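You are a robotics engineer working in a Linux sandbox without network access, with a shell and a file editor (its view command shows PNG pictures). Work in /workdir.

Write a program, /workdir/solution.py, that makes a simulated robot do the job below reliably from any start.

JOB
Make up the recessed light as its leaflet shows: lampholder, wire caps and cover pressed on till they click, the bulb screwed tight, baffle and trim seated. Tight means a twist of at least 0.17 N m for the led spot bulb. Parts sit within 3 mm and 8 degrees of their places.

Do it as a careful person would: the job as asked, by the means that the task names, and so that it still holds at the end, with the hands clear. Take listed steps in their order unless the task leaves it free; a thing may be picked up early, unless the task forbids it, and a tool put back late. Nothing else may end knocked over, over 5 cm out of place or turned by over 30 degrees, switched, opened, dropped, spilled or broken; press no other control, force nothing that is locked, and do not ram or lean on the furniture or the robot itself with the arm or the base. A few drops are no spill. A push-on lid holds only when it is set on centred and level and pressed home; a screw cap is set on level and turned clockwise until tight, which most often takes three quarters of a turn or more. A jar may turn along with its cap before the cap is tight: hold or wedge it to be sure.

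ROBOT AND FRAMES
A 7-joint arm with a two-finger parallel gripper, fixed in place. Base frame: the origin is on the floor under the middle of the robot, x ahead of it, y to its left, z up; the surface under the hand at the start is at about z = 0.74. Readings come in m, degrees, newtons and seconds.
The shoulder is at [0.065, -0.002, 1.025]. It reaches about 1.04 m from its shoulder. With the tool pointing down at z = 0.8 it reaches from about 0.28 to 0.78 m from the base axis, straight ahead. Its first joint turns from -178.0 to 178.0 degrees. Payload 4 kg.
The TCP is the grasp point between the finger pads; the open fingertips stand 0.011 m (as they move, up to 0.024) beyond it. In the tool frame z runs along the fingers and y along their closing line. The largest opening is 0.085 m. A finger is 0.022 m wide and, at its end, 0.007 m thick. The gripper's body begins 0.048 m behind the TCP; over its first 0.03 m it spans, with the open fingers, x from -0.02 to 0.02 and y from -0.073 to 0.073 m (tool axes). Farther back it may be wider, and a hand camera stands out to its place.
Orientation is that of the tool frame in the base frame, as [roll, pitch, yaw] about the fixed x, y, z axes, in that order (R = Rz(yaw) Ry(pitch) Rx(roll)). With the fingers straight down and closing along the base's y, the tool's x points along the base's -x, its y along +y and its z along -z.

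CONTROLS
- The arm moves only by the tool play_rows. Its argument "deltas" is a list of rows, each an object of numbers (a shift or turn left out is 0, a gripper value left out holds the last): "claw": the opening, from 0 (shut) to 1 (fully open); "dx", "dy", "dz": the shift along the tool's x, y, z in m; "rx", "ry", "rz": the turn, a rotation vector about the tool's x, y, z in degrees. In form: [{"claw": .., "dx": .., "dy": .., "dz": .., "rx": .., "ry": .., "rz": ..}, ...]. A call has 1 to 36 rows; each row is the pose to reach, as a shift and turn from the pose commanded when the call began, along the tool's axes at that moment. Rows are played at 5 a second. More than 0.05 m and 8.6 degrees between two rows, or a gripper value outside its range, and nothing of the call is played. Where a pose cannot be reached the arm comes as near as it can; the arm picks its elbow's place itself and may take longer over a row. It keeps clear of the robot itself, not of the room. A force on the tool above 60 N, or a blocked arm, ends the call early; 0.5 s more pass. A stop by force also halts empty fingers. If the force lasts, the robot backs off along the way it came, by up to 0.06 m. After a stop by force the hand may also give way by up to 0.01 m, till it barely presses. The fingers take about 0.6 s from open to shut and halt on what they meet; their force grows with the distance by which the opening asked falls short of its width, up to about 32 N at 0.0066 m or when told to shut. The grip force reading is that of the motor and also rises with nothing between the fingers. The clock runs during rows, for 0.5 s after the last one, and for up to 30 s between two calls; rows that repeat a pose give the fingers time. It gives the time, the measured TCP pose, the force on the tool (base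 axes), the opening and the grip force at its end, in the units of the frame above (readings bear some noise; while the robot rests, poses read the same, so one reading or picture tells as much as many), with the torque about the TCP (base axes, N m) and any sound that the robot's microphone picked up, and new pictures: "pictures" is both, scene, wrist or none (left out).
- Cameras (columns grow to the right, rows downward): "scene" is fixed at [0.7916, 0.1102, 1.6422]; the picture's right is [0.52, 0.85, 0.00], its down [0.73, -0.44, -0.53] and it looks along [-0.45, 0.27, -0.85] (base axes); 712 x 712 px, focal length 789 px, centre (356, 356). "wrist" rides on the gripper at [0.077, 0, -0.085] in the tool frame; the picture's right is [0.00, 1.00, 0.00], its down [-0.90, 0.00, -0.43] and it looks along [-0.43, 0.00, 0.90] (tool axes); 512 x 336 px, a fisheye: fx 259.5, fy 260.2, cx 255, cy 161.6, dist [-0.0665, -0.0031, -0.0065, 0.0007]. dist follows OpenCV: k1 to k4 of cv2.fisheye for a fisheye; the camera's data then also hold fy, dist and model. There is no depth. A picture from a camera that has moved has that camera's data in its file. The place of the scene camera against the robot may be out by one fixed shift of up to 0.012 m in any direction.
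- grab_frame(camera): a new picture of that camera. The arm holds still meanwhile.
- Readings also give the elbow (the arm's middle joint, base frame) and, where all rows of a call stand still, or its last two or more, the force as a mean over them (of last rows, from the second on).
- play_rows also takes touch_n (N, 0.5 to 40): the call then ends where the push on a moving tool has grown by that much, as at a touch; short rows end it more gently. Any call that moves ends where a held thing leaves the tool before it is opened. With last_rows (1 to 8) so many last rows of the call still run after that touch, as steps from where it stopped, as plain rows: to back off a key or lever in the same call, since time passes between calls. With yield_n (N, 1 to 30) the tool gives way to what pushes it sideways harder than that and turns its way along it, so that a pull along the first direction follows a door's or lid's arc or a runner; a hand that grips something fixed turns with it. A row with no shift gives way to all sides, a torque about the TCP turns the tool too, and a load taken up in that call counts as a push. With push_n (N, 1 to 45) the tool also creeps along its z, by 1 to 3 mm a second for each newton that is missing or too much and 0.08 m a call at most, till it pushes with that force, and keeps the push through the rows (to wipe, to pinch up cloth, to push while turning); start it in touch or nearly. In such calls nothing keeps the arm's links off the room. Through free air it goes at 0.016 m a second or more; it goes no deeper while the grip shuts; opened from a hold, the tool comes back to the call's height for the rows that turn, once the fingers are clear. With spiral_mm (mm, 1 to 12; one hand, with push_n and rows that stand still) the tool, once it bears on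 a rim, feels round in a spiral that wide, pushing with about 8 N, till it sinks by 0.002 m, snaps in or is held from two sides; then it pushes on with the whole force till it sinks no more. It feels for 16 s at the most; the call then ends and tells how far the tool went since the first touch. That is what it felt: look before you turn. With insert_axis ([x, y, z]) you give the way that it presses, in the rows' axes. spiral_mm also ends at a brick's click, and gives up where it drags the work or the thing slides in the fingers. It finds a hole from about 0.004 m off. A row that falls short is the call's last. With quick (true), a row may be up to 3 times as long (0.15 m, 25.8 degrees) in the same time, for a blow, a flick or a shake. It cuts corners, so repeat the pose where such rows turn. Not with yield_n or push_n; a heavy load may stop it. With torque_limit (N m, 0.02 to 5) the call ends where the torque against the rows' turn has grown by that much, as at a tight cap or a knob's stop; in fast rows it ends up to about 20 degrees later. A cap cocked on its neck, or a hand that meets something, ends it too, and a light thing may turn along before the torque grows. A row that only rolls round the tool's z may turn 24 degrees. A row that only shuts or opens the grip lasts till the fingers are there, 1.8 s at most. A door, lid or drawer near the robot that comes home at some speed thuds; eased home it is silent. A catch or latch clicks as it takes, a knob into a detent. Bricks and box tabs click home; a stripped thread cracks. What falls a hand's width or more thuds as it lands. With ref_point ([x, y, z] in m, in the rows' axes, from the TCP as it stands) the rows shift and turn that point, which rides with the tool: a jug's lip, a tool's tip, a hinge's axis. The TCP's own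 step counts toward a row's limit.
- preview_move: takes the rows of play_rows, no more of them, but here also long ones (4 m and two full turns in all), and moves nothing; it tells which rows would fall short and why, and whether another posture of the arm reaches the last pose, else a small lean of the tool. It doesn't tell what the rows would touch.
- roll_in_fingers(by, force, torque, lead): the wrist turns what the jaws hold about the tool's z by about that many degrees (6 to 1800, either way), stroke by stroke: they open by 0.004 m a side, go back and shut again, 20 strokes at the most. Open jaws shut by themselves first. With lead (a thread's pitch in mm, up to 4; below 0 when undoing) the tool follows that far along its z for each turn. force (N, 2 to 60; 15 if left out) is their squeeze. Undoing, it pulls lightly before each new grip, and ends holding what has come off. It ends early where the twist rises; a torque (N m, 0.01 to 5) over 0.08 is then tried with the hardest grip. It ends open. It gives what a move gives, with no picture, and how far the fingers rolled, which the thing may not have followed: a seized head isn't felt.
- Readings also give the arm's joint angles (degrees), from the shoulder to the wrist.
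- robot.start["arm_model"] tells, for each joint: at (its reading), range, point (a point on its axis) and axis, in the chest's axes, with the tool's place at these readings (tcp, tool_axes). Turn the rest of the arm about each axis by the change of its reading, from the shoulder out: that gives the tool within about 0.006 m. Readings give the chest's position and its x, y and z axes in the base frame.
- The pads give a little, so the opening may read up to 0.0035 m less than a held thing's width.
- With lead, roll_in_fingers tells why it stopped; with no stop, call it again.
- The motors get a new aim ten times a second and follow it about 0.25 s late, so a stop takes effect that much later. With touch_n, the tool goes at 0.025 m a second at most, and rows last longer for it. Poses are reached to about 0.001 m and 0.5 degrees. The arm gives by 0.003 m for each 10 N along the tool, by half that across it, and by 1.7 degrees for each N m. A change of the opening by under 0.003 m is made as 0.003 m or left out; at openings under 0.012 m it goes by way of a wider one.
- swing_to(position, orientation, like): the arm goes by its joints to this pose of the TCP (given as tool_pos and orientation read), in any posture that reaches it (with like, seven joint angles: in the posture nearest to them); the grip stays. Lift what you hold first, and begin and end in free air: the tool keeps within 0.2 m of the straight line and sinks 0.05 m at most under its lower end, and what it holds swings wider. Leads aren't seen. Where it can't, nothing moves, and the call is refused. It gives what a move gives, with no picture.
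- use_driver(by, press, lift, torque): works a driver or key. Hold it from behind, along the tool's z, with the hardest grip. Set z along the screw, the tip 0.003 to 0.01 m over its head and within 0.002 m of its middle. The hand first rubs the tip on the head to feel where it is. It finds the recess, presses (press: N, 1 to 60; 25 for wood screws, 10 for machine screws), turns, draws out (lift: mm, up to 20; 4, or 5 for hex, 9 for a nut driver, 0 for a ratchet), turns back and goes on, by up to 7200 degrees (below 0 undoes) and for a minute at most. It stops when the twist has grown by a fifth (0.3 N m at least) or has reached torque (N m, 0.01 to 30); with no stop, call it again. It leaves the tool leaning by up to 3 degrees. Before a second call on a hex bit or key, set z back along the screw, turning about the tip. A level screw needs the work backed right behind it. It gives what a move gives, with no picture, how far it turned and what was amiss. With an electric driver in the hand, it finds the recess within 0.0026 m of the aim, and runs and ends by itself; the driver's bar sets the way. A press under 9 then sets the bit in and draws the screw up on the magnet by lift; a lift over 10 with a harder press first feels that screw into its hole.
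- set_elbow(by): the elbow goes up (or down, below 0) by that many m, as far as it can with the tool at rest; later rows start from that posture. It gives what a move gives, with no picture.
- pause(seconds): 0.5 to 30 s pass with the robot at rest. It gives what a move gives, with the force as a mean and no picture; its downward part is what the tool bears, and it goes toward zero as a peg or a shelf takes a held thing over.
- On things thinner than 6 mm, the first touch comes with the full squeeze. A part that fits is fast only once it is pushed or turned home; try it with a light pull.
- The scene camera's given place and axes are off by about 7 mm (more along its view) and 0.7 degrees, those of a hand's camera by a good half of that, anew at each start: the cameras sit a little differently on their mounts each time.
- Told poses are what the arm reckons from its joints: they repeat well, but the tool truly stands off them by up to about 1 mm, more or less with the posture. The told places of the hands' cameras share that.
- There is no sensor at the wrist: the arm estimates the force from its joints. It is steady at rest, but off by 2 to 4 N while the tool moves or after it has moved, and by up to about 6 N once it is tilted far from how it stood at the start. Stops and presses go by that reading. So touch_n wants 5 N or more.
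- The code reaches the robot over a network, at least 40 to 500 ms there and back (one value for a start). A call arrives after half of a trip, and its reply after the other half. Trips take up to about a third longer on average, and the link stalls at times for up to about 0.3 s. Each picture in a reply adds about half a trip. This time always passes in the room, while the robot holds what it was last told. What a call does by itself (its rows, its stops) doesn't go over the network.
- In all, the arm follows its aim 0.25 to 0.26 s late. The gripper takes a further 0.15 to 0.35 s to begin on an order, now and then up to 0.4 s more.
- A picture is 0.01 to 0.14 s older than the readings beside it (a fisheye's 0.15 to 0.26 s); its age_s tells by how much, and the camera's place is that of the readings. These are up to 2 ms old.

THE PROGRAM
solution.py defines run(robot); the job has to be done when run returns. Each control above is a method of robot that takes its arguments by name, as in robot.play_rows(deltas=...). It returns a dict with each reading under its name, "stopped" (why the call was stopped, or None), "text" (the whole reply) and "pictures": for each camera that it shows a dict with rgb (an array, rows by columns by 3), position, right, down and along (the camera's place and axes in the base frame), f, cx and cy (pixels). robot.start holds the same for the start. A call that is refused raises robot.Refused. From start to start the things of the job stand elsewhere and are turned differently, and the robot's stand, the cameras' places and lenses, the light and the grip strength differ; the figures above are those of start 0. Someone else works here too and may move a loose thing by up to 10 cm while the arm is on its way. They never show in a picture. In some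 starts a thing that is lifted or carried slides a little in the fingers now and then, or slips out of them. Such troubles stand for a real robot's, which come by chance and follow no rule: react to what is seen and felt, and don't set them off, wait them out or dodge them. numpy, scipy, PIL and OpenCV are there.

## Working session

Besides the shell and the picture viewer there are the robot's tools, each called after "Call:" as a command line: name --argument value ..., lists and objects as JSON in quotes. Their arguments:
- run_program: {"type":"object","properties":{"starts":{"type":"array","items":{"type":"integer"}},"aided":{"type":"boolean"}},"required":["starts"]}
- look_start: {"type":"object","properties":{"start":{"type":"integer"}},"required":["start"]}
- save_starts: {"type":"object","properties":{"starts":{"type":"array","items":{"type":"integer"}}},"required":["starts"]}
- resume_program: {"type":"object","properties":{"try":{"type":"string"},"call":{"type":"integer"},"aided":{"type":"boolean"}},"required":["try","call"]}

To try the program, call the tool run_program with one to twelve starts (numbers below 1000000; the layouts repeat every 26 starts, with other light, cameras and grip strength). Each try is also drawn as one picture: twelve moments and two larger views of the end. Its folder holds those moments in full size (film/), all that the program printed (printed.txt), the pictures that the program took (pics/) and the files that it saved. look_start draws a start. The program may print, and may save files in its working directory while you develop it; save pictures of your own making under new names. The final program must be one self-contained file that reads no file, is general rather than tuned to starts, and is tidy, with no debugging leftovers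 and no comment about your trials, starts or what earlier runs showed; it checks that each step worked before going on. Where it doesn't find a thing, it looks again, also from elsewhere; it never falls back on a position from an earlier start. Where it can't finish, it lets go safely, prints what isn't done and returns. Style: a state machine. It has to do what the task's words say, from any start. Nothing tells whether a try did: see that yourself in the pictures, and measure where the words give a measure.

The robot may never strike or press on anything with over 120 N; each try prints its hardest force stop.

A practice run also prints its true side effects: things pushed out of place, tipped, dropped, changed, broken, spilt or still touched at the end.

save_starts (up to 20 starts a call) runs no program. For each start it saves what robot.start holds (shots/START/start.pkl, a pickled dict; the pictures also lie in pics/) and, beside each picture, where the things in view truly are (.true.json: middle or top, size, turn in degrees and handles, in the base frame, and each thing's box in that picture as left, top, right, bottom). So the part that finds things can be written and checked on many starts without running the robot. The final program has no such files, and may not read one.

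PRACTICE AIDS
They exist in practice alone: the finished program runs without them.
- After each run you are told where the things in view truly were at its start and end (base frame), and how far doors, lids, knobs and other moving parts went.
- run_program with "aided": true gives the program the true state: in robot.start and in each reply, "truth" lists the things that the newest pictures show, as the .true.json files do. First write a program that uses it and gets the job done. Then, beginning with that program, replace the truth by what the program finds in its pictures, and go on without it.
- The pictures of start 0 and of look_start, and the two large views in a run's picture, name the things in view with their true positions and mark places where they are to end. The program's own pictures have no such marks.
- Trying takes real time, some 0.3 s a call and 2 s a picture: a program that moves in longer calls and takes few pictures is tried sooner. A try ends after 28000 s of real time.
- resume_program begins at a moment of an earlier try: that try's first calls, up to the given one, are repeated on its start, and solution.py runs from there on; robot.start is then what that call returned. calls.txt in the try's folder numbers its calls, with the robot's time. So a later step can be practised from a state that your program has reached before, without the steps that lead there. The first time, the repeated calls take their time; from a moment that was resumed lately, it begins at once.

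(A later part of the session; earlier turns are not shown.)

View /tmp/m.png

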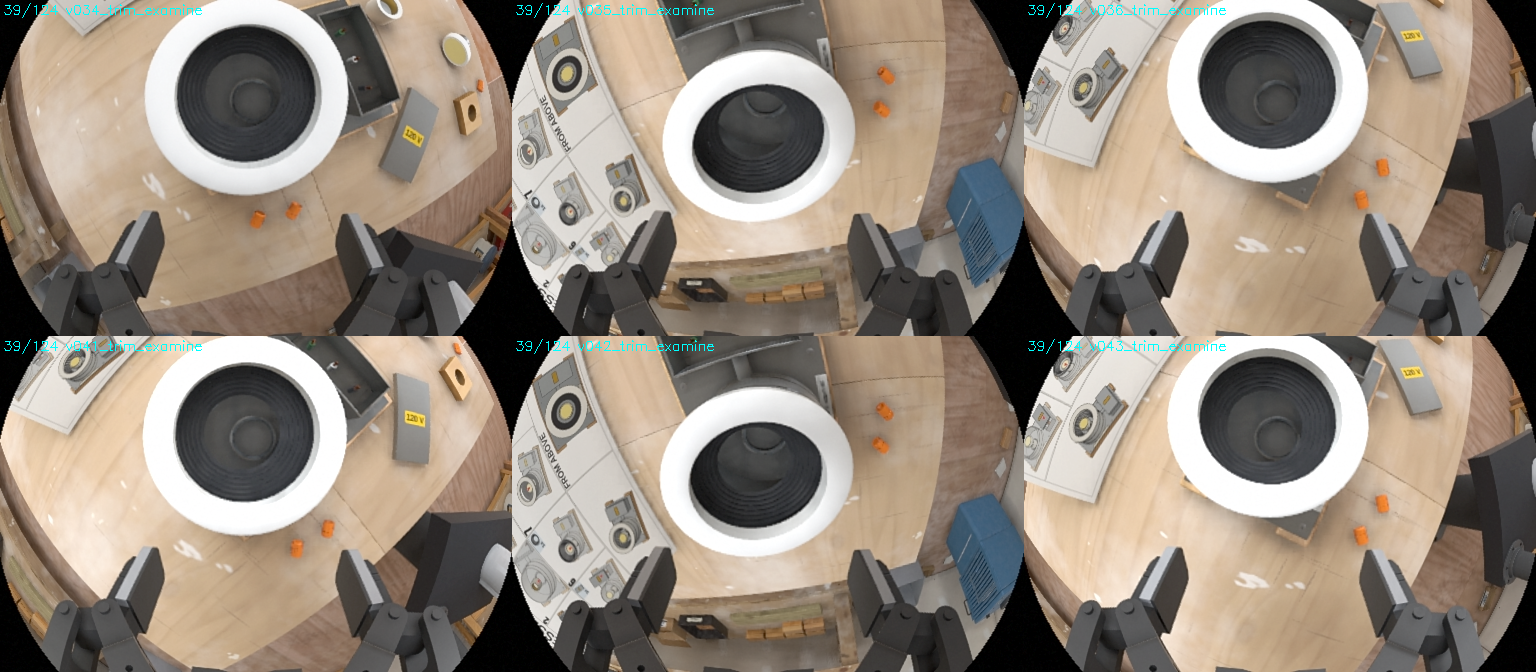

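```bash
cd /workdir; wc -l dev/*.py; cat dev/mk.sh dev/only.sh dev/lg.sh; cat dev/p5_job.py
```

```text
    37 dev/base.py
    48 dev/dbg.py
    27 dev/ev1.py
    31 dev/ev10.py
    39 dev/ev2.py
    33 dev/ev3.py
    20 dev/ev4.py
     7 dev/ev4b.py
    26 dev/ev5.py
    18 dev/ev6.py
    20 dev/ev7.py
    25 dev/ev8.py
    24 dev/ev9.py
    30 dev/lib.py
    21 dev/loss.py
    15 dev/loss2.py
    38 dev/mc.py
    57 dev/meas.py
    29 dev/meas3.py
    17 dev/mont.py
   155 dev/p1_geom.py
   307 dev/p2_view.py
   298 dev/p2b_find.py
   324 dev/p3_arm.py
   419 dev/p4_bench.py
   516 dev/p5_job.py
    14 dev/show.py
    24 dev/slides.py
    12 dev/t1.py
    34 dev/way.py
    28 dev/x1.py
    19 dev/x2.py
    37 dev/x3.py
     8 dev/x4.py
    48 dev/x5.py
    37 dev/x6.py
    14 dev/x7.py
    26 dev/x8.py
    14 dev/x9.py
    17 dev/xlib.py
    12 dev/y1.py
  2925 total
cd /workdir; cat dev/p1_geom.py dev/p2_view.py dev/p2b_find.py dev/p3_arm.py dev/p4_bench.py dev/dbg.py dev/p5_job.py "$@" > solution.py; python3 -c "import ast;ast.parse(open('solution.py').read())"
# only.sh "steps" "drops"
echo "STEPS[:] = [STEPS[k] for k in ($1,)]; DROPS = '$2'" > /tmp/only.py; sh /workdir/dev/mk.sh /tmp/only.py
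# lg.sh rundir-prefix [pattern]: notes of a run
for d in /workdir/runs/$1; do echo "# $d"
grep -E "^(##|====)" $d/log.txt | grep -v "## pic" | sed 's/true-est/T/; s/^## //; s/  */ /g; s/\(\.[0-9][0-9]\)[0-9][0-9]\b/\1/g' | awk '/^====/{st=$2"/"$3; next}{print st": "$0}' | grep -E "${2:-.}" | cut -c1-${3:-150}; done


# ---------------------------------------------------------------- the job

# A step of the leaflet: the part's place in the housing's frame, how far over it the part is lined up,
# and the state that makes it fast there.
Step = namedtuple("Step", "shape home rise finish")
STEPS = [Step(HOLDER, level([0, 0, CAN_FLOOR]), 0.030, "press"),
         Step(BULB, level([0, 0, 0.049]), 0.045, "screw"),
         Step(CAP, level([BOX_AT, -WIRE_PITCH, 0.0405]), 0.022, "press"),
         Step(CAP, level([BOX_AT, WIRE_PITCH, 0.0405]), 0.022, "press"),
         Step(CAP, level([BOX_AT, 0, 0.0405]), 0.022, "press"),
         Step(COVER, level([BOX_AT, 0, 0.0535], 90), 0.022, "press"),
         Step(BAFFLE, level([0, 0, 0.0675]), 0.045, "seat"),
         Step(TRIM, level([0, 0, 0.097]), 0.022, "seat")]
BULB_TIGHT_AT, BULB_PITCH_MM, BULB_TWIST = 0.039, 3.6, 0.25
MOST_FAULTS, MOST_PICKS, MOST_MISSES = 8, 16, 8


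class Job:
    """The state machine. Each state is a method that gives the name of the next one."""

    def __init__(self, robot):
        self.robot, self.arm = robot, Arm(robot)
        self.steps = list(STEPS)
        self.bench = self.planner = self.views = None
        self.thing = self.move = self.grip = self.seen = None
        self.faults = self.picks = self.misses = self.refusals = self.clicks = 0
        self.trouble, self.spots = "", []

    def run(self):
        state = "survey"
        while state:
            TRACE(state, self)  # DBG
            try:
                state = getattr(self, state)()
            except (Fault, self.robot.Refused) as fault:
                TELL("FAULT", fault)  # DBG
                self.trouble = str(fault)
                self.faults += 1
                if self.faults > MOST_FAULTS + 3:
                    return self.report()
                state = "recover" if self.faults <= MOST_FAULTS else "give_up"

    # ---- helpers

    @property
    def shape(self):
        return self.steps[0].shape

    @property
    def home(self):
        return self.bench.housing @ self.steps[0].home

    def update_solids(self):
        self.arm.solids = self.bench.solids(self.thing if self.grip else None)
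        self.arm.load = self.grip(self.shape.hull) if self.grip else NOTHING

    def observe(self):
        view = self.arm.look()
        self.bench.observe(view)
        self.update_solids()
        return view

    def go_to_view(self, target, distance, **options):
        """Takes the camera to a view of the target, from farther off where it can't come so near."""
        for more in (0.0, 0.03, 0.07, 0.13):
            pose = self.arm.pick_viewpoint(target, distance + more, **options)
            if pose:
                self.arm.travel(pose)
                return True
        return False

    def view_thing(self, along=-UP):
        past = self.bench.solids(self.thing) if self.shape.radius < 0.05 else ()
        return self.go_to_view(self.thing.middle, 0.15 if self.shape is CAP else 0.2, along=along, past=past)

    def miss(self, count=1):
        self.misses += count
        if self.misses > MOST_MISSES:
            self.faults = max(self.faults, MOST_FAULTS)
            raise Fault("the " + self.shape.name + " was not found")

    def forget_thing(self):
        self.bench.forget(self.thing)
        self.update_solids()

    def lose_thing(self):
        """Forgets a part that isn't where it seemed to be."""
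        TELL("not where it was", self.thing.quality, self.thing.middle, TRUE(self.shape, self.thing.pose))  # DBG
        self.bench.mirages.append((self.shape, self.thing.middle))
        self.forget_thing()
        self.miss()
        self.spots = [self.thing.middle]
        return "examine"

    def is_home(self, pose):
        """Whether a part sits at its place, though it may not be fast yet."""
        x, y, z = self.home.inverse()(pose.p)
        lowest = -0.013 if self.shape is BULB else -0.004
        return np.hypot(x, y) < 0.003 and lowest < z < 0.003 and angle_between(pose.axis, UP) < (2 if self.shape.radius > 0.05 else 8)

    def shut_to(self):
        """The opening asked for a grip. It is not quite shut, so that a part that slips isn't flicked away."""
        return self.move.grasp.hold.width - (0.003 if self.shape is CAP else 0.007)

    def holding(self):
        return self.grip is not None and self.arm.width > self.shut_to() + 0.0012

    def see_grip(self, anyhow=False):
        """The part's pose in the tool frame as the picture shows it: slid down, or, with `anyhow`, swung round."""
        arm, shape = self.arm, HELD_BULB if self.shape is BULB else self.shape
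        across = arm.pose.R[:, 1]
        down = unit(across[2] * across - UP)
        pads = Pose(arm.pose([0, 0, fingertip(arm.width) - 0.006]), np.column_stack([np.cross(across, down), across, down]))
        options = dict(views=[arm.look()], frame=pads, reaches=(10, 6, 3, 2), slack=0.001)
        last = arm.pose @ self.seen
        found = fit(shape, last, spread=(0, 0.0004, 0.006, 0, 6 * (self.shape in (HOLDER, BULB)), 0), **options)
        NOTE("grip q", found.quality, "moved", (found.pose.p - last.p) @ pads.R * 1000, float(found.pose.apart(last)[1]), TRUE(self.shape, arm.pose @ self.grip))  # DBG
        for angles in ([0], range(-84, 85, 14)) if anyhow else ():
            if found.quality < 0.7:
                guesses = [last.turned(turn(across * angle), pads.p).shifted(pads.R @ (x, 0, z))
                           for angle in angles for x in (-0.008, 0, 0.008) for z in (-0.004, 0.004, 0.012)]
                other = best_fit(shape, guesses, spread=(0.004, 0.0007, 0.004, 2, 6, 2), **options)
                distance, angle = other.pose.apart(last)
                NOTE("swung q", other.quality, float(distance), float(angle))  # DBG
                if other.quality > found.quality + 0.3 and (angle > 12 or (distance > 0.006 and shape is not COVER)):
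                    found = other
        return arm.pose.inverse() @ (found.pose if found.quality > 0.45 else last)

    def check_grip(self, anyhow=False):
        """Whether the part has moved in the fingers since it was last seen there; if so, the grip is corrected."""
        if not self.holding():
            raise Fault("the " + self.shape.name + " slipped out of the fingers")
        seen = self.see_grip(anyhow)
        distance, angle = seen.apart(self.seen)
        if distance < 0.0015 and angle < 2.5:
            return False
        self.grip, self.seen = seen @ self.seen.inverse() @ self.grip, seen
        self.update_solids()
        NOTE("slid %.1f mm %.1f deg" % (distance * 1000, angle), TRUE(self.shape, self.arm.pose @ self.grip))  # DBG
        return True

    def tool_for(self, place):
        return place @ self.grip.inverse()

    def land(self, place):
        """Lowers the held part until it touches down at the place or on something over it."""
        if self.arm.lower(self.tool_for(place).shifted(UP * 0.012), 0.005, 8) < 0.003:
            self.arm.lower(self.tool_for(place).shifted(-UP * 0.004), 0.0015)
        NOTE("landed", self.height_over(place) * 1000)  # DBG

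    def height_over(self, place):
        return (self.arm.pose @ self.grip).p[2] - place.p[2]

    def let_go(self, place, play):
        """Opens the fingers off the part, which stays at the place, and lifts the hand clear of it."""
        self.arm.set_opening(self.arm.width + 2 * play)
        self.thing.pose, self.thing.view, self.grip = place, None, None
        self.update_solids()
        self.lift_hand()

    def fingers_on(self, point, width=0.0, slants=(0,)):
        """Sets the fingertips on the part at a point; gives how much higher they met it."""
        arm = self.arm
        tool = self.planner.pressing(point, width, self.bench.solids(self.thing), slants)
        if tool is None:
            raise Fault("the fingers can't get at the " + self.shape.name)
        arm.travel(hover(tool))
        arm.set_opening(width)
        if arm.lower(tool.shifted(UP * 0.008), 0.005, 8) < 0.003:
            arm.line(tool.shifted(-UP * 0.004), 0.002, touch_n=6)
            arm.push(8, 4)
        NOTE("proud", (arm.pose.p[2] - tool.p[2]) * 1000, arm.clicks - self.clicks)  # DBG
        return arm.pose.p[2] - tool.p[2]

    def lift_hand(self):
        self.arm.go(hover(self.arm.pose), 0.01)

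    # ---- finding the way about

    def survey(self):
        """Sweeps the hand's camera over the bench, which the scene camera points at, until the housing shows."""
        arm, scene = self.arm, self.robot.start["pictures"]["scene"]
        eye, along = np.array(scene["position"]), np.array(scene["along"])
        middle = bearing(eye + along * (TABLE - eye[2]) / along[2] - arm.kin.foot)
        self.views, housing = [], Fit(None, 0.0)
        arm.leave_mast()
        for offs, radius in (((-39, -13, 13), 0.5), ((-52, -26, 0, 26), 0.58), ((-78, -65, 39), 0.5)):
            sides = [middle + off for off in offs]
            for side in sides if bearing(arm.pose.p - arm.kin.foot) < np.mean(sides) else sides[::-1]:
                poses = [viewpoint(arm.kin.foot + (radius + more) * heading(side) + TABLE * UP, 0.46, side, CAMERA_LEAN, 0)
                         for more in (0, 0.06, 0.12, 0.18)]
                for pose in [pose for pose, margin in zip(poses, arm.ease(poses)[0]) if margin > 8][:1]:
                    arm.swing(pose)
                    self.views.append(arm.look())
                    housing = max([housing] + find_housing(self.views[-1]), key=lambda found: found.quality)
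            if housing.quality > 0.5:
                self.bench = Bench(housing.pose, find_leaflet(self.views, housing.pose))
                return "calibrate"
        raise Fault("the housing was not found")

    def calibrate(self):
        """Views the housing from four sides, to fix its place and the camera's place on the hand."""
        arm, housing = self.arm, self.bench.housing
        arm.solids = self.bench.solids()
        side = bearing(housing.p - arm.kin.foot)
        for off, target, distance in ((-135, (0.05, 0, 0.07), 0.23), (-45, (0.1, 0, 0.06), 0.19),
                                      (45, (0.02, 0, 0.08), 0.2), (135, (0.06, 0, 0.06), 0.23)):
            if self.go_to_view(housing(target), distance, yaws=[side + off + k for k in (-20, 0, 20)]):
                self.views.append(arm.look())
        found, mount = fit_with_mount(HOUSING, housing, self.views)
        NOTE("housing", found.pose.p, bearing(found.pose.R[:, 0]), found.quality, mount)  # DBG
        if found.quality < 0.55:
            raise Fault("the housing could not be measured")
        arm.mount = mount
        self.bench = Bench(found.pose, find_leaflet(self.views[:-4], found.pose))
        self.planner = Planner(arm, self.bench)
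        for view in self.views:
            self.bench.observe(view)
        self.bench.mark_table()
        self.update_solids()
        self.faults = 0
        return "locate"

    def search(self):
        """Looks for the step's part all over the table; failing that, on and in the larger things."""
        self.miss(2)
        self.arm.set_opening(FULL_OPEN)
        grid = [self.bench.housing([x, y, 0.02]) for y, order in ((-0.14, 1), (0.1, -1))
                for x in (-0.25, -0.08, 0.09, 0.26, 0.4)[::order]]
        last = [at_height(self.thing.middle, TABLE + 0.02)] if self.thing else []
        for target in last + grid:
            if self.go_to_view(target, 0.28):
                self.observe()
            if self.bench.loose(self.shape):
                return "locate"
        self.spots = [self.bench.housing([x, 0, 0.04]) for x in (0.0, BOX_AT)] + [
            thing.middle for shape in (BAFFLE, TRIM, COVER, STAND) for thing in self.bench.loose(shape)]
        return "examine"

    def examine(self):
        """Looks from three sides for a part that has fallen or sits amiss, however and on whatever it rests."""
        if not self.spots or len(self.bench.loose(self.shape)) >= self.bench.left(self.shape):
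            return "locate"
        arm, shape, spot, views = self.arm, self.shape, at_height(self.spots.pop(0), TABLE + 0.035), []
        arm.set_opening(FULL_OPEN)
        side = bearing(spot - arm.kin.foot)
        for slant in (0 * UP, 0.4 * heading(side + 60), 0.4 * heading(side - 60)):
            if self.go_to_view(spot, 0.19 + shape.radius, along=slant - UP, unlike=[view.eye.p for view in views]):
                views.append(arm.look())
        if len(views) < 2:
            return "examine"
        taken = [thing.middle for thing in self.bench.things if thing.shape is shape]
        found = find_anywhere(shape, views, spot, self.home, self.bench.housing, taken)
        (TELL if found.quality >= 0.45 else NOTE)("examined", found.quality, self.bench.housing.inverse()(found.pose(self.shape.middle)), TRUE(self.shape, found.pose))  # DBG
        if found.quality < {BAFFLE: 0.38, COVER: 0.45, TRIM: 0.45}.get(shape, 0.6):
            return "examine"
        self.thing, self.spots = Thing(self.shape, found.pose, found.quality, views[0]), []
        self.bench.things.append(self.thing)
        self.update_solids()
        return "measure"

    def locate(self):
        """Takes a close look at the part that is to go in next."""
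        parts = self.bench.loose(self.shape)
        if not parts:
            return "search"
        if self.thing not in parts:
            self.thing = min(parts, key=lambda part: self.planner.snags(part) + np.linalg.norm(part.middle - self.arm.pose.p))
        self.arm.set_opening(FULL_OPEN)
        self.thing.view = None
        if self.view_thing():
            self.observe()
        return "measure" if self.thing.view and self.thing in self.bench.things else self.lose_thing()

    def measure(self):
        """Adds slanted views, to see whether the part lies flat and which way round it is."""
        thing, shape = self.thing, self.shape
        views, pose, sense = [thing.view], thing.pose, 0.0
        NOTE("located", thing.pose.p, thing.quality, TRUE(shape, thing.pose))  # DBG
        for end in (1, -1):
            on_its_side = abs(pose.axis[2]) < 0.7
            aside = pose.axis if on_its_side else heading(bearing(self.arm.kin.foot - pose.p) + 45)
            if self.view_thing(-UP - end * unit(at_height(aside, 0)) * (1.0 if on_its_side else 0.6)):
                views.append(self.arm.look())
            guesses = [pose.turned(turn(UP * yaw), thing.middle) for yaw in ((0, 90) if shape is HOLDER else (0,))]
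            flat = best_fit(shape, guesses, views)
            leaning = fit(shape, flat.pose, views, LEANING, reaches=(12, 8, 5, 3, 2))
            pose, thing.quality = leaning if leaning.quality > flat.quality + 0.12 else flat
            sense = sum(SENSES[shape](view, pose) for view in views) if shape in SENSES else 1.0
            NOTE("measured", flat.quality, leaning.quality, "sense", [round(float(SENSES[shape](view, pose)), 3) for view in views] if shape in SENSES else "", TRUE(shape, pose))  # DBG
            if thing.quality > 0.75 and abs(sense) > 0.1 and (shape is not CAP or not on_its_side):
                break
        thing.pose = pose if sense >= 0 else reversed_ends(shape, pose)
        self.update_solids()
        half_hidden = shape in (BAFFLE, TRIM) and thing.middle[2] > TABLE + 0.045
        if thing.quality < (0.3 if half_hidden else 0.5):
            return self.lose_thing()
        return self.steps[0].finish if self.is_home(thing.pose) else "plan"

    # ---- moving a part

    def plan(self):
        self.move = self.planner.plan(self.thing, self.thing.pose, self.home)
        if self.move is None or self.move.grasp.cost > TIGHT:
            self.move = min(filter(None, (self.move, self.planner.rescue(self.thing))), key=lambda m: m.grasp.cost, default=None)
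        if self.move:
            NOTE("move", self.move.final, float(self.move.cost), float(self.move.grasp.cost), "tool", self.move.grasp.tool.p, self.move.grasp.tool.axis, "w", self.move.grasp.hold.width, float(self.move.grasp.play), float(self.move.play), "to", self.move.place.p, self.move.place.axis)  # DBG
            return "pick"
        if self.shape is COVER:
            return "drag"
        raise Fault("there is no way to take the " + self.shape.name)

    def drag(self):
        """Slides a part that can't be gripped to where it can, with the fingertips on its top."""
        shift = self.planner.slide(self.thing)
        self.picks += 1
        if shift is None or self.picks > MOST_PICKS:
            raise Fault("there is no way to take the " + self.shape.name)
        self.fingers_on(self.thing.pose(UP * self.shape.height), 0.0, range(0, 46, 15))
        self.arm.line(self.arm.pose.shifted(shift), 0.005, push_n=8, insert_axis=(-UP @ self.arm.pose.R).tolist())
        self.thing.pose = self.thing.pose.shifted(shift)
        self.update_solids()
        self.lift_hand()
        return "locate"

    def pick(self):
        arm, thing, grasp = self.arm, self.thing, self.move.grasp
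        self.picks += 1
        if self.picks > MOST_PICKS:
            raise Fault("the " + self.shape.name + " was taken up too often")
        arm.travel(hover(grasp.tool))
        view = arm.look()
        found = fit(self.shape, thing.pose, [view], (0.002, 0.002, 0, 0, 0, 3))
        NOTE("pre q", found.quality, (found.pose.p - thing.pose.p) * 1000, TRUE(self.shape, found.pose))  # DBG
        if found.quality < 0.3 or found.pose.apart(thing.pose)[0] > 0.004:
            self.arm.failed.append(grasp.tool)
            TELL("moved?", found.quality)  # DBG
            return "locate"
        arm.set_opening(grasp.hold.span + 2 * grasp.play)
        if arm.lower(grasp.tool, 0.005, 8) > 0.003:
            self.arm.failed.append(grasp.tool)
            raise Fault("the fingers met something beside the " + self.shape.name)
        arm.set_opening(self.shut_to())
        self.grip = self.seen = grasp.grip.shifted((arm.pose.inverse() @ grasp.tool).p * (1, 0, 1))
        self.clicks = arm.clicks
        self.update_solids()
        if not self.holding() or arm.width > grasp.hold.span + 0.004:
            self.arm.failed.append(grasp.tool)
            self.let_go(thing.pose, grasp.play)
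            raise Fault("the fingers did not take the " + self.shape.name)
        self.seen = self.see_grip()
        return "carry"

    def carry(self):
        """Takes the part over its place, keeping it low, and makes up for any slide in the fingers."""
        arm, planner, solids = self.arm, self.planner, self.bench.solids(self.thing)
        margin = 0.011
        for _ in range(6):
            move = self.move
            grasp = move.grasp._replace(grip=self.grip, posture=arm.joints)
            moves = (planner.placings(grasp, [move.place], solids, move.final)
                     or planner.placings(grasp, planner.homes(self.shape, self.home) if move.final else [], solids, True))
            if not moves:
                raise Fault("the " + self.shape.name + " has turned too far in the fingers")
            self.move = moves[0]
            goal = self.tool_for(self.move.place).shifted(UP * (self.steps[0].rise if move.final else 0.012))
            way = planner.carry_way(goal, margin)
            NOTE("way", len(way) if way else None, max(w(arm.load)[:, 2].min() for w in way) - TABLE if way else 0)  # DBG
            DROP(self, way)  # DBG
            stopped = arm.follow(way + [goal], 0.035) if way else arm.travel(goal)
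            slid = self.check_grip(anyhow=self.shape is not CAP)
            if stopped: TELL("carry stopped", stopped[:50], slid)  # DBG
            if not stopped and not slid:
                return "insert" if self.move.final else "set_down"
            margin += 0.015 * (not slid)
        raise Fault("the " + self.shape.name + " could not be brought to its place")

    def set_down(self):
        place = self.move.place
        self.land(place)
        if self.height_over(place) > 0.002:
            self.arm.push(6, 4)
        self.let_go(settled(self.shape, place), self.move.play)
        return "locate"

    def insert(self):
        """Lowers the part into its place, feeling round for the opening where it lands too high."""
        arm, place, step = self.arm, self.move.place, self.steps[0]
        self.land(place)
        arm.push(14 if step.finish == "press" else 6)
        NOTE("pushed", self.height_over(place) * 1000)  # DBG
        if self.height_over(place) > 0.003:
            self.check_grip()
        if self.height_over(place) > 0.003:
            TELL("spiral", self.height_over(place) * 1000)  # DBG
            arm.push(12, spiral_mm=4)
            NOTE("spiralled", self.height_over(place) * 1000)  # DBG
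        if self.holding() and -0.007 < self.height_over(place) <= 0.003:
            self.let_go(place, self.move.play)
            return step.finish
        arm.go(arm.pose.shifted(UP * (step.rise - self.height_over(place))), 0.005)
        self.refusals += 1
        if self.refusals % 2 == 0:
            raise Fault("the " + self.shape.name + " would not go in")
        return "carry"

    # ---- making a part fast

    def press(self):
        """Presses on the part's top, harder and harder, until it clicks."""
        arm = self.arm
        proud = self.fingers_on(self.home(UP * self.shape.height), 0.026 if self.shape is HOLDER else 0.0)
        in_place = -0.004 < proud < 0.004
        for force in (20, 32, 45):
            if in_place and arm.clicks == self.clicks:
                arm.push(force, 10)
                NOTE("pressed", force, arm.clicks - self.clicks)  # DBG
        self.lift_hand()
        if not in_place or arm.clicks == self.clicks:
            raise Fault("the " + self.shape.name + " did not click home")
        return "advance"

    def screw(self):
        """Takes the bulb from above and turns it in until the twist rises at once on a new try."""
        arm = self.arm
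        tool = self.planner.pressing(self.home(UP * (BULB.height - 0.017)), 0.05, self.bench.solids(self.thing))
        if tool is None:
            raise Fault("the fingers can't get at the bulb")
        arm.travel(hover(tool))
        arm.set_opening(0.068)
        found = fit(BULB, self.home, [arm.look()], (0.004, 0.004, 0.004, 0, 0, 0))
        NOTE("bulb", found.quality, (found.pose.p - self.home.p) * 1000, TRUE(BULB, found.pose))  # DBG
        if arm.lower(tool, 0.005, 8) > 0.003:
            raise Fault("the fingers met the bulb's top")
        for _ in range(5):
            reply = arm.note(self.robot.roll_in_fingers(by=1300, force=20, torque=BULB_TWIST, lead=BULB_PITCH_MM))
            if "twist" in (reply["stopped"] or "") and reply["fingers rolled"] < 45:
                break
        else:
            raise Fault("the bulb did not come tight")
        self.lift_hand()
        self.thing.pose = self.bench.housing @ level(UP * BULB_TIGHT_AT)
        proud = self.fingers_on(self.thing.pose(UP * BULB.height))
        self.lift_hand()
        if abs(proud) > 0.003:
            raise Fault("the bulb is not all the way in")
        return "advance"

    def seat(self):
        """Feels at three points that the ring lies level and all the way down."""
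        outward = bearing(self.home.p - self.arm.kin.foot)
        for side in (80, 180, 280):
            proud = self.fingers_on(self.home(UP * self.shape.height) + 0.058 * heading(outward + side), 0.0, (0, 5, 10))
            self.lift_hand()
            if abs(proud) > 0.0028:
                raise Fault("the " + self.shape.name + " is not seated")
        return "advance"

    def advance(self):
        self.thing.fixed = True
        self.steps.pop(0)
        self.thing, self.spots = None, []
        self.faults = self.picks = self.misses = self.refusals = 0
        self.arm.failed.clear()
        return "locate" if self.steps else "retreat"

    # ---- trouble and the end

    def recover(self):
        """Frees the hand, puts aside what it still holds and takes the step up again."""
        if self.planner is None:
            self.bench = None
            self.arm.rise(0.1)
            return "survey"
        if not self.steps:
            return "retreat"
        if self.holding():
            self.arm.go(self.arm.pose.shifted(UP * 0.01))
            self.check_grip(anyhow=self.shape is not CAP)
            grasp = self.move.grasp._replace(tool=self.arm.pose, grip=self.grip, posture=self.arm.joints)
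            moves = (move for manner in ("upright", "handy", "as held") for move in self.planner.ways_aside(self.thing, [grasp], manner))
            self.move = next(moves, self.move._replace(place=self.thing.pose, final=False))
            return "carry"
        dropped = self.grip is not None
        if dropped:
            self.thing.pose, self.grip = self.arm.pose @ self.grip, None
        self.arm.rise(0.03)
        if dropped or (self.thing and np.linalg.norm(self.thing.pose.p - self.home.p) < 0.02):
            self.spots = [self.thing.middle]
            self.forget_thing()
        return "examine"

    def give_up(self):
        """Sets down what the hand still holds where it was taken from."""
        if self.holding():
            tool = self.tool_for(self.thing.pose)
            self.arm.travel(hover(tool))
            self.arm.lower(tool.shifted(-UP * 0.004))
            self.let_go(self.thing.pose, 0.004)
        return "retreat"

    def retreat(self):
        self.arm.rise(0.06)
        return "report"

    def report(self):
        if self.steps:
            print("Not done:", ", ".join(step.shape.name for step in self.steps), "-", self.trouble)
        else:
            print("The light is made up.")


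def run(robot):
    Job(robot).run()
```

```bash
cd /workdir; cat dev/p3_arm.py dev/dbg.py
```

```text
# ---------------------------------------------------------------- room to move

class Solid(namedtuple("Solid", "pose hx hy radius top wall", defaults=(0.0,))):
    """An upright prism with a rounded rectangle for its plan; with `wall`, only its wall of that thickness."""

    def side(self, points):
        """How far points lie beside it, seen from above."""
        q = np.abs((points - self.pose.p) @ self.pose.R[:, :2]) - (self.hx, self.hy)
        side = np.linalg.norm(np.maximum(q, 0), axis=-1) + np.minimum(q.max(-1), 0) - self.radius
        return np.abs(side + self.wall / 2) - self.wall / 2 if self.wall else side

    def gap(self, points):
        side, above = self.side(points), points[..., 2] - self.top
        return np.hypot(np.maximum(side, 0), np.maximum(above, 0)) + np.minimum(np.maximum(side, above), 0)

    def near(self, points, margin):
        """A quick first test of which points may be within a margin of it."""
        span = np.hypot(self.hx, self.hy) + self.radius + margin
        return ((points[..., 2] < self.top + margin) & (np.abs(points[..., 0] - self.pose.p[0]) < span)
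                & (np.abs(points[..., 1] - self.pose.p[1]) < span))


def solids_of(shape, pose):
    """What a thing puts in the hand's way."""
    if shape is HOUSING:
        box = pose @ level([BOX_AT, 0, 0])
        return [Solid(pose @ level([0.035, 0, 0]), 0.125, 0.079, 0, TABLE + PLATE_TOP),
                Solid(pose, 0, 0, CAN_BORE + 0.003, TABLE + CAN_TOP, 0.003),
                Solid(pose, 0, 0, 0.0236, TABLE + SEAT_TOP, 0.004),
                Solid(box, BOX_HX + 0.002, BOX_HY + 0.002, 0, TABLE + BOX_TOP, 0.002)] + [
                Solid(box @ level([0, k * WIRE_PITCH, 0]), 0, 0, 0.003, TABLE + WIRE_TIP) for k in (-1, 0, 1)]
    if shape is LEAFLET:
        return [Solid(pose @ level([0, 0.1 + 0.5 * rise * LEAFLET_SLOPE, 0]), 0.22, 0.11 - 0.5 * rise * LEAFLET_SLOPE,
                      0, TABLE + rise + 0.045) for rise in np.arange(0, LEAFLET.height, 0.045)]
    if shape.rings and pose.axis[2] > 0.99:
        return [Solid(level(pose(shape.middle)), 0, 0, radius, pose.p[2] + top, wall) for radius, top, wall in shape.rings]
    pieces = [pose(points) for points in ((BULB_BASE, BULB_BODY) if shape is BULB else (shape.hull,))]
    boxes = [cv2.minAreaRect(points[:, :2].astype(np.float32) * 1000) for points in pieces]
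    return [Solid(level(at_height(centre, 0) / 1000, yaw), size[0] / 2000, size[1] / 2000, 0, points[:, 2].max())
            for points, (centre, size, yaw) in zip(pieces, boxes)]


@lru_cache(maxsize=64)
def hand_points(millimetres):
    """Points all over the gripper's surface, closest together on the fingers."""
    points = []
    for low, high in hand_boxes(millimetres / 1000):
        spacing = 0.004 if high[2] > 0 else 0.009 if high[2] > -0.08 else 0.02
        lines = [np.linspace(a, b, int(np.ceil((b - a) / spacing)) + 1) for a, b in zip(low, high)]
        grid = np.stack(np.meshgrid(*lines), axis=-1).reshape(-1, 3)
        points.append(grid[(np.isclose(grid, low) | np.isclose(grid, high)).any(1)])
    return np.vstack(points)


def hand(width):
    return hand_points(int(round(width * 1000)))


def ride(points, poses):
    return points @ np.array([pose.R.T for pose in poses]) + np.array([pose.p for pose in poses])[:, None]


def clearance(points, poses, solids, ample=0.03):
    """For each pose, the least gap between the points that ride on it and the solids."""
    least = np.full(len(poses), ample)
    world = ride(points, poses) if len(poses) else None
    for solid in solids if len(poses) else ():
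        near = solid.near(world, ample)
        np.minimum.at(least, np.nonzero(near)[0], solid.gap(world[near]))
    return least


def headroom(points, poses, solids, margin):
    """For each pose, how far it has to be raised for the points that ride on it to pass over the solids."""
    world, rise = ride(points, poses), np.zeros(len(poses))
    for solid in solids:
        near = solid.near(world, margin)
        needed = (solid.top + margin - world[near][:, 2]) * (solid.side(world[near]) < margin)
        np.maximum.at(rise, np.nonzero(near)[0], needed)
    return rise


def between(a, b, count):
    """Poses on the straight way from a to b, both included."""
    twist = Rotation.from_matrix(b.R @ a.R.T).as_rotvec(degrees=True)
    return [Pose(a.p + k * (b.p - a.p), turn(k * twist) @ a.R) for k in np.linspace(0, 1, count)]


# ---------------------------------------------------------------- the arm

class Fault(Exception):
    """A step did not work out; the job goes on from a fresh look."""


CRUISE = TABLE + 0.135
NOTHING = np.zeros((0, 3))
TABLE_TOP = Solid(level([0, 0, 0]), 2.0, 2.0, 0, TABLE)
# The robot's own mast, and the space that the camera head on it may take up.
MAST_AT, MAST_RADIUS, HEAD_RADIUS, HEAD_BOTTOM = (-0.044, 0.17), 0.025, 0.1, 1.47
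CLEAR_OF_MAST = 50


class Arm:
    """Moves the tool, keeping the hand, the arm and what it holds clear of the known solids."""

    def __init__(self, robot):
        self.robot = robot
        self.kin = Kinematics(robot.start)
        self.mount = np.zeros(6)
        self.solids = []
        self.load = NOTHING
        self.clicks = 0
        self.failed = []
        self.note(robot.start)

    def note(self, reply):
        LOG(reply)  # DBG
        self.reply = reply
        self.clicks += "snap" in reply["text"]
        self.pose = Pose(np.array(reply["tool_pos"]),
                         Rotation.from_euler("xyz", reply["orientation"], degrees=True).as_matrix())
        self.joints = np.array(reply["joint angles"])
        self.width = reply["grip_width"]
        self.force = np.array(reply["force"])
        return reply

    def look(self):
        reply = self.robot.grab_frame(camera="wrist")
        SAVE(reply, self)  # DBG
        return View(reply["pictures"]["wrist"], self.pose, self.width, self.mount)

    def set_opening(self, width):
        return self.note(self.robot.play_rows(deltas=[{"claw": float(np.clip(width / FULL_OPEN, 0, 1))}]))

    def follow(self, way, step=0.025, **options):
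        """Goes through the poses in turn, `step` m a row at the most, unless something stops it."""
        stations = []
        for a, b in zip([self.pose] + way, way):
            distance, angle = a.apart(b)
            stations += between(a, b, 2 + int(max(distance / step, angle / 7.5) * 0.999))[1:]
        for first in range(0, len(stations), 35):
            relative = [self.pose.inverse() @ pose for pose in stations[first:first + 35]]
            changes = [np.r_[pose.p, Rotation.from_matrix(pose.R).as_rotvec(degrees=True)] for pose in relative]
            rows = [dict(zip(("dx", "dy", "dz", "rx", "ry", "rz"), change.tolist())) for change in changes]
            if self.note(self.robot.play_rows(deltas=rows + rows[-1:], **options))["stopped"]:
                break
        return self.reply["stopped"]

    def line(self, goal, step=0.025, **options):
        """Goes straight to the goal; gives what stopped it. A part that was let go of is no reason to stop."""
        stopped = self.follow([goal], step, **options)
        if stopped and "left the tool" in stopped and not len(self.load):
            return self.follow([goal], step, **options)
        return stopped

    def go(self, goal, step=0.025):
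        """A straight move through free air, which has to arrive."""
        for _ in range(3):
            if self.line(goal, step):
                raise Fault("a move was stopped: " + self.reply["stopped"])
            distance, angle = self.pose.apart(goal)
            if distance < 0.004 and angle < 2:
                return
        raise Fault("a pose was out of reach")

    def lower(self, goal, step=0.002, touch=6.0):
        """Goes toward the goal until something is in the way; gives the distance that is left."""
        for _ in range(4):
            before = self.pose.apart(goal)[0]
            stopped = self.line(goal, step, touch_n=touch)
            left = self.pose.apart(goal)[0]
            if stopped and "force" not in stopped:
                raise Fault("a move was stopped: " + stopped)
            if not stopped or before - left < 0.001 or left < 0.002:
                break
        return left

    def push(self, force, rows=6, **options):
        """Pushes straight down with a force."""
        return self.note(self.robot.play_rows(deltas=[{}] * rows, push_n=force,
                                              insert_axis=(-UP @ self.pose.R).tolist(), **options))

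    def body(self):
        return np.vstack([hand(self.width), self.load])

    def link_room(self, postures):
        """For each posture, the room that the arm has to spare from the things on the bench and from its mast."""
        joints = self.kin.forward(postures)[2]
        points = np.concatenate([joints[:, 1:6] + k * (joints[:, 2:7] - joints[:, 1:6]) for k in (0.25, 0.5, 0.75, 1)], 1)
        side = np.linalg.norm(points[..., :2] - MAST_AT, axis=-1)
        head = np.hypot(np.maximum(side - HEAD_RADIUS, 0), np.maximum(HEAD_BOTTOM - points[..., 2], 0))
        bench = np.min([solid.gap(points) for solid in self.solids + [TABLE_TOP]], axis=0)
        return bench.min(1) - 0.07, np.minimum(side - MAST_RADIUS, head).min(1) - 0.07

    def ease(self, poses):
        """For each pose, the margin in degrees with which the arm can hold it (below 0: it can't), and how."""
        postures, margin = self.kin.postures([pose.p for pose in poses], [pose.R for pose in poses])
        radius = np.array([np.hypot(*(pose.p - self.kin.foot)[:2]) for pose in poses])
        bench, mast = self.link_room(postures)
        return np.where((bench > 0) & (radius > 0.18), np.minimum(margin, 8 + 600 * mast), -99.0), postures

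    def setbacks(self, tool):
        """How often something has gone wrong at about this pose."""
        return sum(distance < 0.03 and angle < 25 for distance, angle in map(tool.apart, self.failed))

    def can_follow(self, way):
        """Whether the joints can follow a way from where they are, off their limits and without a jump."""
        margin, postures = self.ease([self.pose] + way)
        same_wrist = abs(postures[0, 6] - self.joints[6]) < 90 and postures[0, 5] * self.joints[5] > 0
        return same_wrist and margin[2:].min() > 5 and np.abs(np.diff(postures, axis=0)).max() < 40

    def way_is_clear(self, way, body):
        """Whether the way keeps 2 cm off everything, or at least comes no nearer than its ends."""
        gaps = clearance(body, way, self.solids + [TABLE_TOP])
        return gaps.min() >= min(0.02, gaps[0], gaps[-1]) - 0.0005

    def aloft(self, pose, body, extra=0.0):
        """A pose of the same attitude over everything on the table, drawn in if the reach asks for it."""
        rise = max(0.0, CRUISE + extra - pose(body)[:, 2].min())
        inward = unit(at_height(self.kin.foot - pose.p, 0))
        options = [pose.shifted(UP * rise + inward * k) for k in (0, 0.02, -0.03, 0.04, -0.06, 0.07, 0.1, 0.15, 0.2)]
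        margin = self.ease(options)[0]
        good = [clear and m for clear, m in zip(clearance(body, options, self.solids) >= 0.02, np.clip(margin, -1, 10))]
        return options[int(np.argmax(good))]

    def swing_is_clear(self, start, goal, body):
        """Whether the joints can go straight from one posture to another, with the hand kept high."""
        postures = start + np.linspace(0, 1, 25)[:, None] * (goal - start)
        way = [Pose(p, R) for p, R in zip(*self.kin.forward(postures)[:2])]
        lowest, room = ride(body, way)[..., 2].min(1), np.minimum(*self.link_room(postures))
        return (lowest.min() > min(CRUISE - 0.015, lowest[0] - 0.002) and room.min() > min(0, room[0]) - 0.002
                and self.way_is_clear(way, body))

    def swing_joints(self, posture, halvings=2):
        """Goes to a posture by the joints, in halves where the whole swing is refused."""
        p, R = (a[0] for a in self.kin.forward(posture[None])[:2])
        try:
            self.note(self.robot.swing_to(position=p.tolist(), like=posture.tolist(),
                                          orientation=Rotation.from_matrix(R).as_euler("xyz", degrees=True).tolist()))
        except self.robot.Refused as why:
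            NOTE("refused", posture, why)  # DBG
            return bool(halvings) and all(self.swing_joints(q, halvings - 1) for q in ((self.joints + posture) / 2, posture))
        if self.reply["stopped"]:
            raise Fault("a swing was stopped: " + self.reply["stopped"])
        return True

    def swing(self, goal):
        """Goes to a pose by the joints: directly, or by way of one or two postures that hold the hand high."""
        start, end, body = self.joints, self.ease([goal])[1][0], self.body()
        stops = [start, end, np.r_[min(start[0], CLEAR_OF_MAST), start[1:]]]
        stops += [posture - (0, back, 0, 0, 0, 0, 0) for back in (15, 35) for posture in (start, end)]
        stops += [np.array([min(posture[0], CLEAR_OF_MAST), 20, 0, 75, 0, 85, posture[6]]) for posture in (start, end)]
        is_clear = lru_cache(lambda a, b: self.swing_is_clear(stops[a], stops[b], body))
        for route in ([0, *vias, 1] for count in range(3) for vias in permutations(range(2, len(stops)), count)):
            if all(map(is_clear, route, route[1:])):
                if len(route) > 2: NOTE("route", route)  # DBG
                if all(self.swing_joints(stops[k]) for k in route[1:]):
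                    return
                break
        raise Fault("the arm found no way to a pose")

    def leave_mast(self):
        """Takes the hand down and round to the right, if the forearm stands beside the mast."""
        excess, drop = self.joints[0] - CLEAR_OF_MAST, max(0.0, self.pose.p[2] - CRUISE - 0.11)
        if excess > 15:
            self.follow([self.pose.turned(turn(-UP * k * excess), self.kin.foot).shifted(-UP * min(1, 2 * k) * drop)
                         for k in np.linspace(0.1, 1, 10)])

    def rise(self, extra=0.0):
        goal = self.aloft(self.pose, self.body(), extra)
        if self.pose.apart(goal)[0] > 0.003:
            self.go(goal)

    def travel(self, goal):
        """Takes the tool to the goal: straight if that is free, else over the top of everything."""
        body, straight = self.body(), between(self.pose, goal, 18)
        distance, angle = self.pose.apart(goal)
        self.failed.append(goal)
        if not (self.way_is_clear(straight, body) and ((distance < 0.06 and angle < 15) or self.can_follow(straight))):
            for extra in (0.0, 0.04, 0.08):
                start, end = self.aloft(self.pose, body, extra), self.aloft(goal, body, extra)
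                if self.swing_is_clear(*self.ease([start, end])[1], body):
                    break
            self.rise(extra)
            self.swing(end)
        self.go(goal)
        self.failed.pop()

    def low_ways(self, track, goal, margin):
        """Ways to the goal that take the load along a track, with it and the hand a margin over what is under them.

        One turns the tool the shortest way round, the other as the joints would."""
        middle, (first, last) = self.load.mean(0), self.ease([self.pose, goal])[1]
        along = np.r_[0, np.cumsum(np.linalg.norm(np.diff(track[:, :2], axis=0), axis=1) + 1e-6)]
        count = 2 + int(max(along[-1] / 0.018, np.abs(last - first).max() / 6.5))
        share = np.linspace(0, 1, count)
        places = np.column_stack([np.interp(share * along[-1], along, c) for c in track.T])
        for turns in ([pose.R for pose in between(self.pose, goal, count)],
                      self.kin.forward(first + share[:, None] * (last - first))[1]):
            way = [Pose(at_height(p - R @ middle, TABLE - 0.05), R) for p, R in zip(places, turns)]
            rise = headroom(self.body(), way, self.solids + [TABLE_TOP], margin)
            rise[[0, -1]] = np.maximum(rise[[0, -1]], np.array([self.pose.p[2], goal.p[2]]) - way[0].p[2])
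            steps_apart = np.abs(np.arange(count) - np.arange(count)[:, None])
            rise = (rise - 0.03 * np.maximum(steps_apart - 1, 0)).max(1)
            yield [pose.shifted(UP * k) for pose, k in zip(way, rise)]

    def pick_viewpoint(self, target, distance, yaws=range(0, 360, 20), along=-UP, past=(), unlike=()):
        """A pose near the present posture that shows a target, about `along` a direction and `past` solids.

        It keeps the camera away from the places `unlike`."""
        poses = [viewpoint(target, distance, yaw, pitch, aim) for yaw in yaws
                 for pitch, aim in ((0, 14), (12, 14), (25, 14), (25, 0), (40, 14), (55, 14), (-15, 14), (-30, 14))]
        eyes = np.array([pose(CAMERA_AT) for pose in poses])
        margin, postures = self.ease(poses)
        gaps = clearance(self.body(), poses, self.solids + [TABLE_TOP])
        cost = (np.array([angle_between(target - eye, along) for eye in eyes]) + 2 * np.maximum(20 - margin, 0)
                + 0.08 * np.abs(postures - self.joints).max(1) + 1000 * ((margin < 8) | (gaps < 0.02)))
        rays = target + np.linspace(0.1, 1, 40)[:, None, None] * (eyes - target)
        sight = np.min([solid.gap(rays).min(0) for solid in (*past, TABLE_TOP)], axis=0)
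        cost += 8000 * np.maximum(0.008 - sight, 0) + 1000 * (sight < 0.004) + [60 * self.setbacks(pose) for pose in poses]
        cost += sum(700 * np.maximum(0.07 - np.linalg.norm(eyes - place, axis=1), 0) for place in unlike)
        return poses[np.argmin(cost)] if cost.min() < 1000 else None


import pickle as _pk
_n = [0]; _state = ["", ""]
def LOG(reply, tag=""):
    keep = [l for l in reply["text"].split("\n") if not l.startswith(("chest", "elbow", "joints allow", "mean force", "grip_force"))]
    open("log.txt", "a").write(tag + " | ".join(keep).replace("joint angles","q").replace("orientation","o").replace("tool_pos","p").replace("grip_","").replace("the force on the tool changed by as much as was asked","TOUCH").split("; the commanded")[0].replace(", "," ") + "\n")
def _fmt(a):
    with np.printoptions(precision=4, suppress=True, linewidth=200):
        return " ".join(("%.4f" % x if isinstance(x, float) else str(x)) for x in a)
def NOTE(*a):
    open("log.txt", "a").write("## " + _fmt(a) + "\n")
def TELL(*a):
    NOTE("!!", *a)
    if not DROPS: print("%s/%s t%.0f:" % (_state[1], _state[0], _job[0].arm.reply["t"]), _fmt(a)[:150])
_job = [None]; _truth = [None]
def TRACE(state, job):
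    _job[0] = job
    _state[:] = state, job.steps[0].shape.name.split()[-1] if job.steps else "end"
    open("log.txt", "a").write("==== %s %s\n" % (_state[1], state))
def SAVE(reply, arm):
    _n[0] += 1
    pic = list(reply["pictures"].values())[0]
    f = f"v{_n[0]:03d}_{_state[1]}_{_state[0]}.pkl"
    NOTE("pic", f); job = _job[0]; _truth[0] = reply.get("truth")
    tup = lambda P: None if P is None else (P.p, P.R)
    _pk.dump(dict(pic=pic, p=arm.pose.p, R=arm.pose.R, mount=arm.mount.copy(), width=arm.width, truth=reply.get("truth"), t=arm.reply["t"],
                  H=tup(job.bench.housing) if job.bench else None, grip=tup(job.grip), thing=tup(job.thing.pose) if job.thing else None,
                  things=[(x.shape.name, x.pose.p, x.pose.R, x.fixed) for x in job.bench.things] if job.bench else []), open(f, "wb"))
_KEY = {'lampholder': 'lampholder', 'bulb': 'bulb', 'wire cap': 'cap', 'cover': 'cover', 'baffle': 'baffle', 'trim': 'ring'}
def TRUE(shape, pose):
    T = [t for t in _truth[0] or [] if _KEY[shape.name] in t["name"]]
    if not T: return "no truth"
    t = min(T, key=lambda t: np.linalg.norm(pose(shape.middle) - t["centre"]))
    return "true-est %s tilt %s/%.1f dyaw %.0f" % (((t["centre"] - pose(shape.middle)) * 1000).round(1), t["tilt"], angle_between(pose.axis, UP),
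        wrap(t["yaw"] - bearing(pose.axis if abs(pose.axis[2]) < 0.9 else pose.R[:, 0])))

DROPS = ""
_rng = [None]; _dropped = set()
def DROP(job, way):
    key = (len(job.steps),)
    if not way or not job.move.final or key in _dropped or job.shape.name.split()[-1] not in DROPS: return
    _rng[0] = _rng[0] or np.random.default_rng(int(abs(job.robot.start["pictures"]["scene"]["position"][0]) * 1e6) + len(DROPS))
    _dropped.add(key)
    k = max(1, int(len(way) * _rng[0].uniform(0.55, 0.95)))
    job.arm.follow(way[:k])
    job.arm.set_opening(job.arm.width + (0.012 if job.shape.radius < 0.07 and job.shape is not BAFFLE else 0.02)); job.arm.width = 0.0
    raise Fault("test drop at %s" % job.bench.housing.inverse()((job.arm.pose @ job.grip)(job.shape.middle)).round(3))
```

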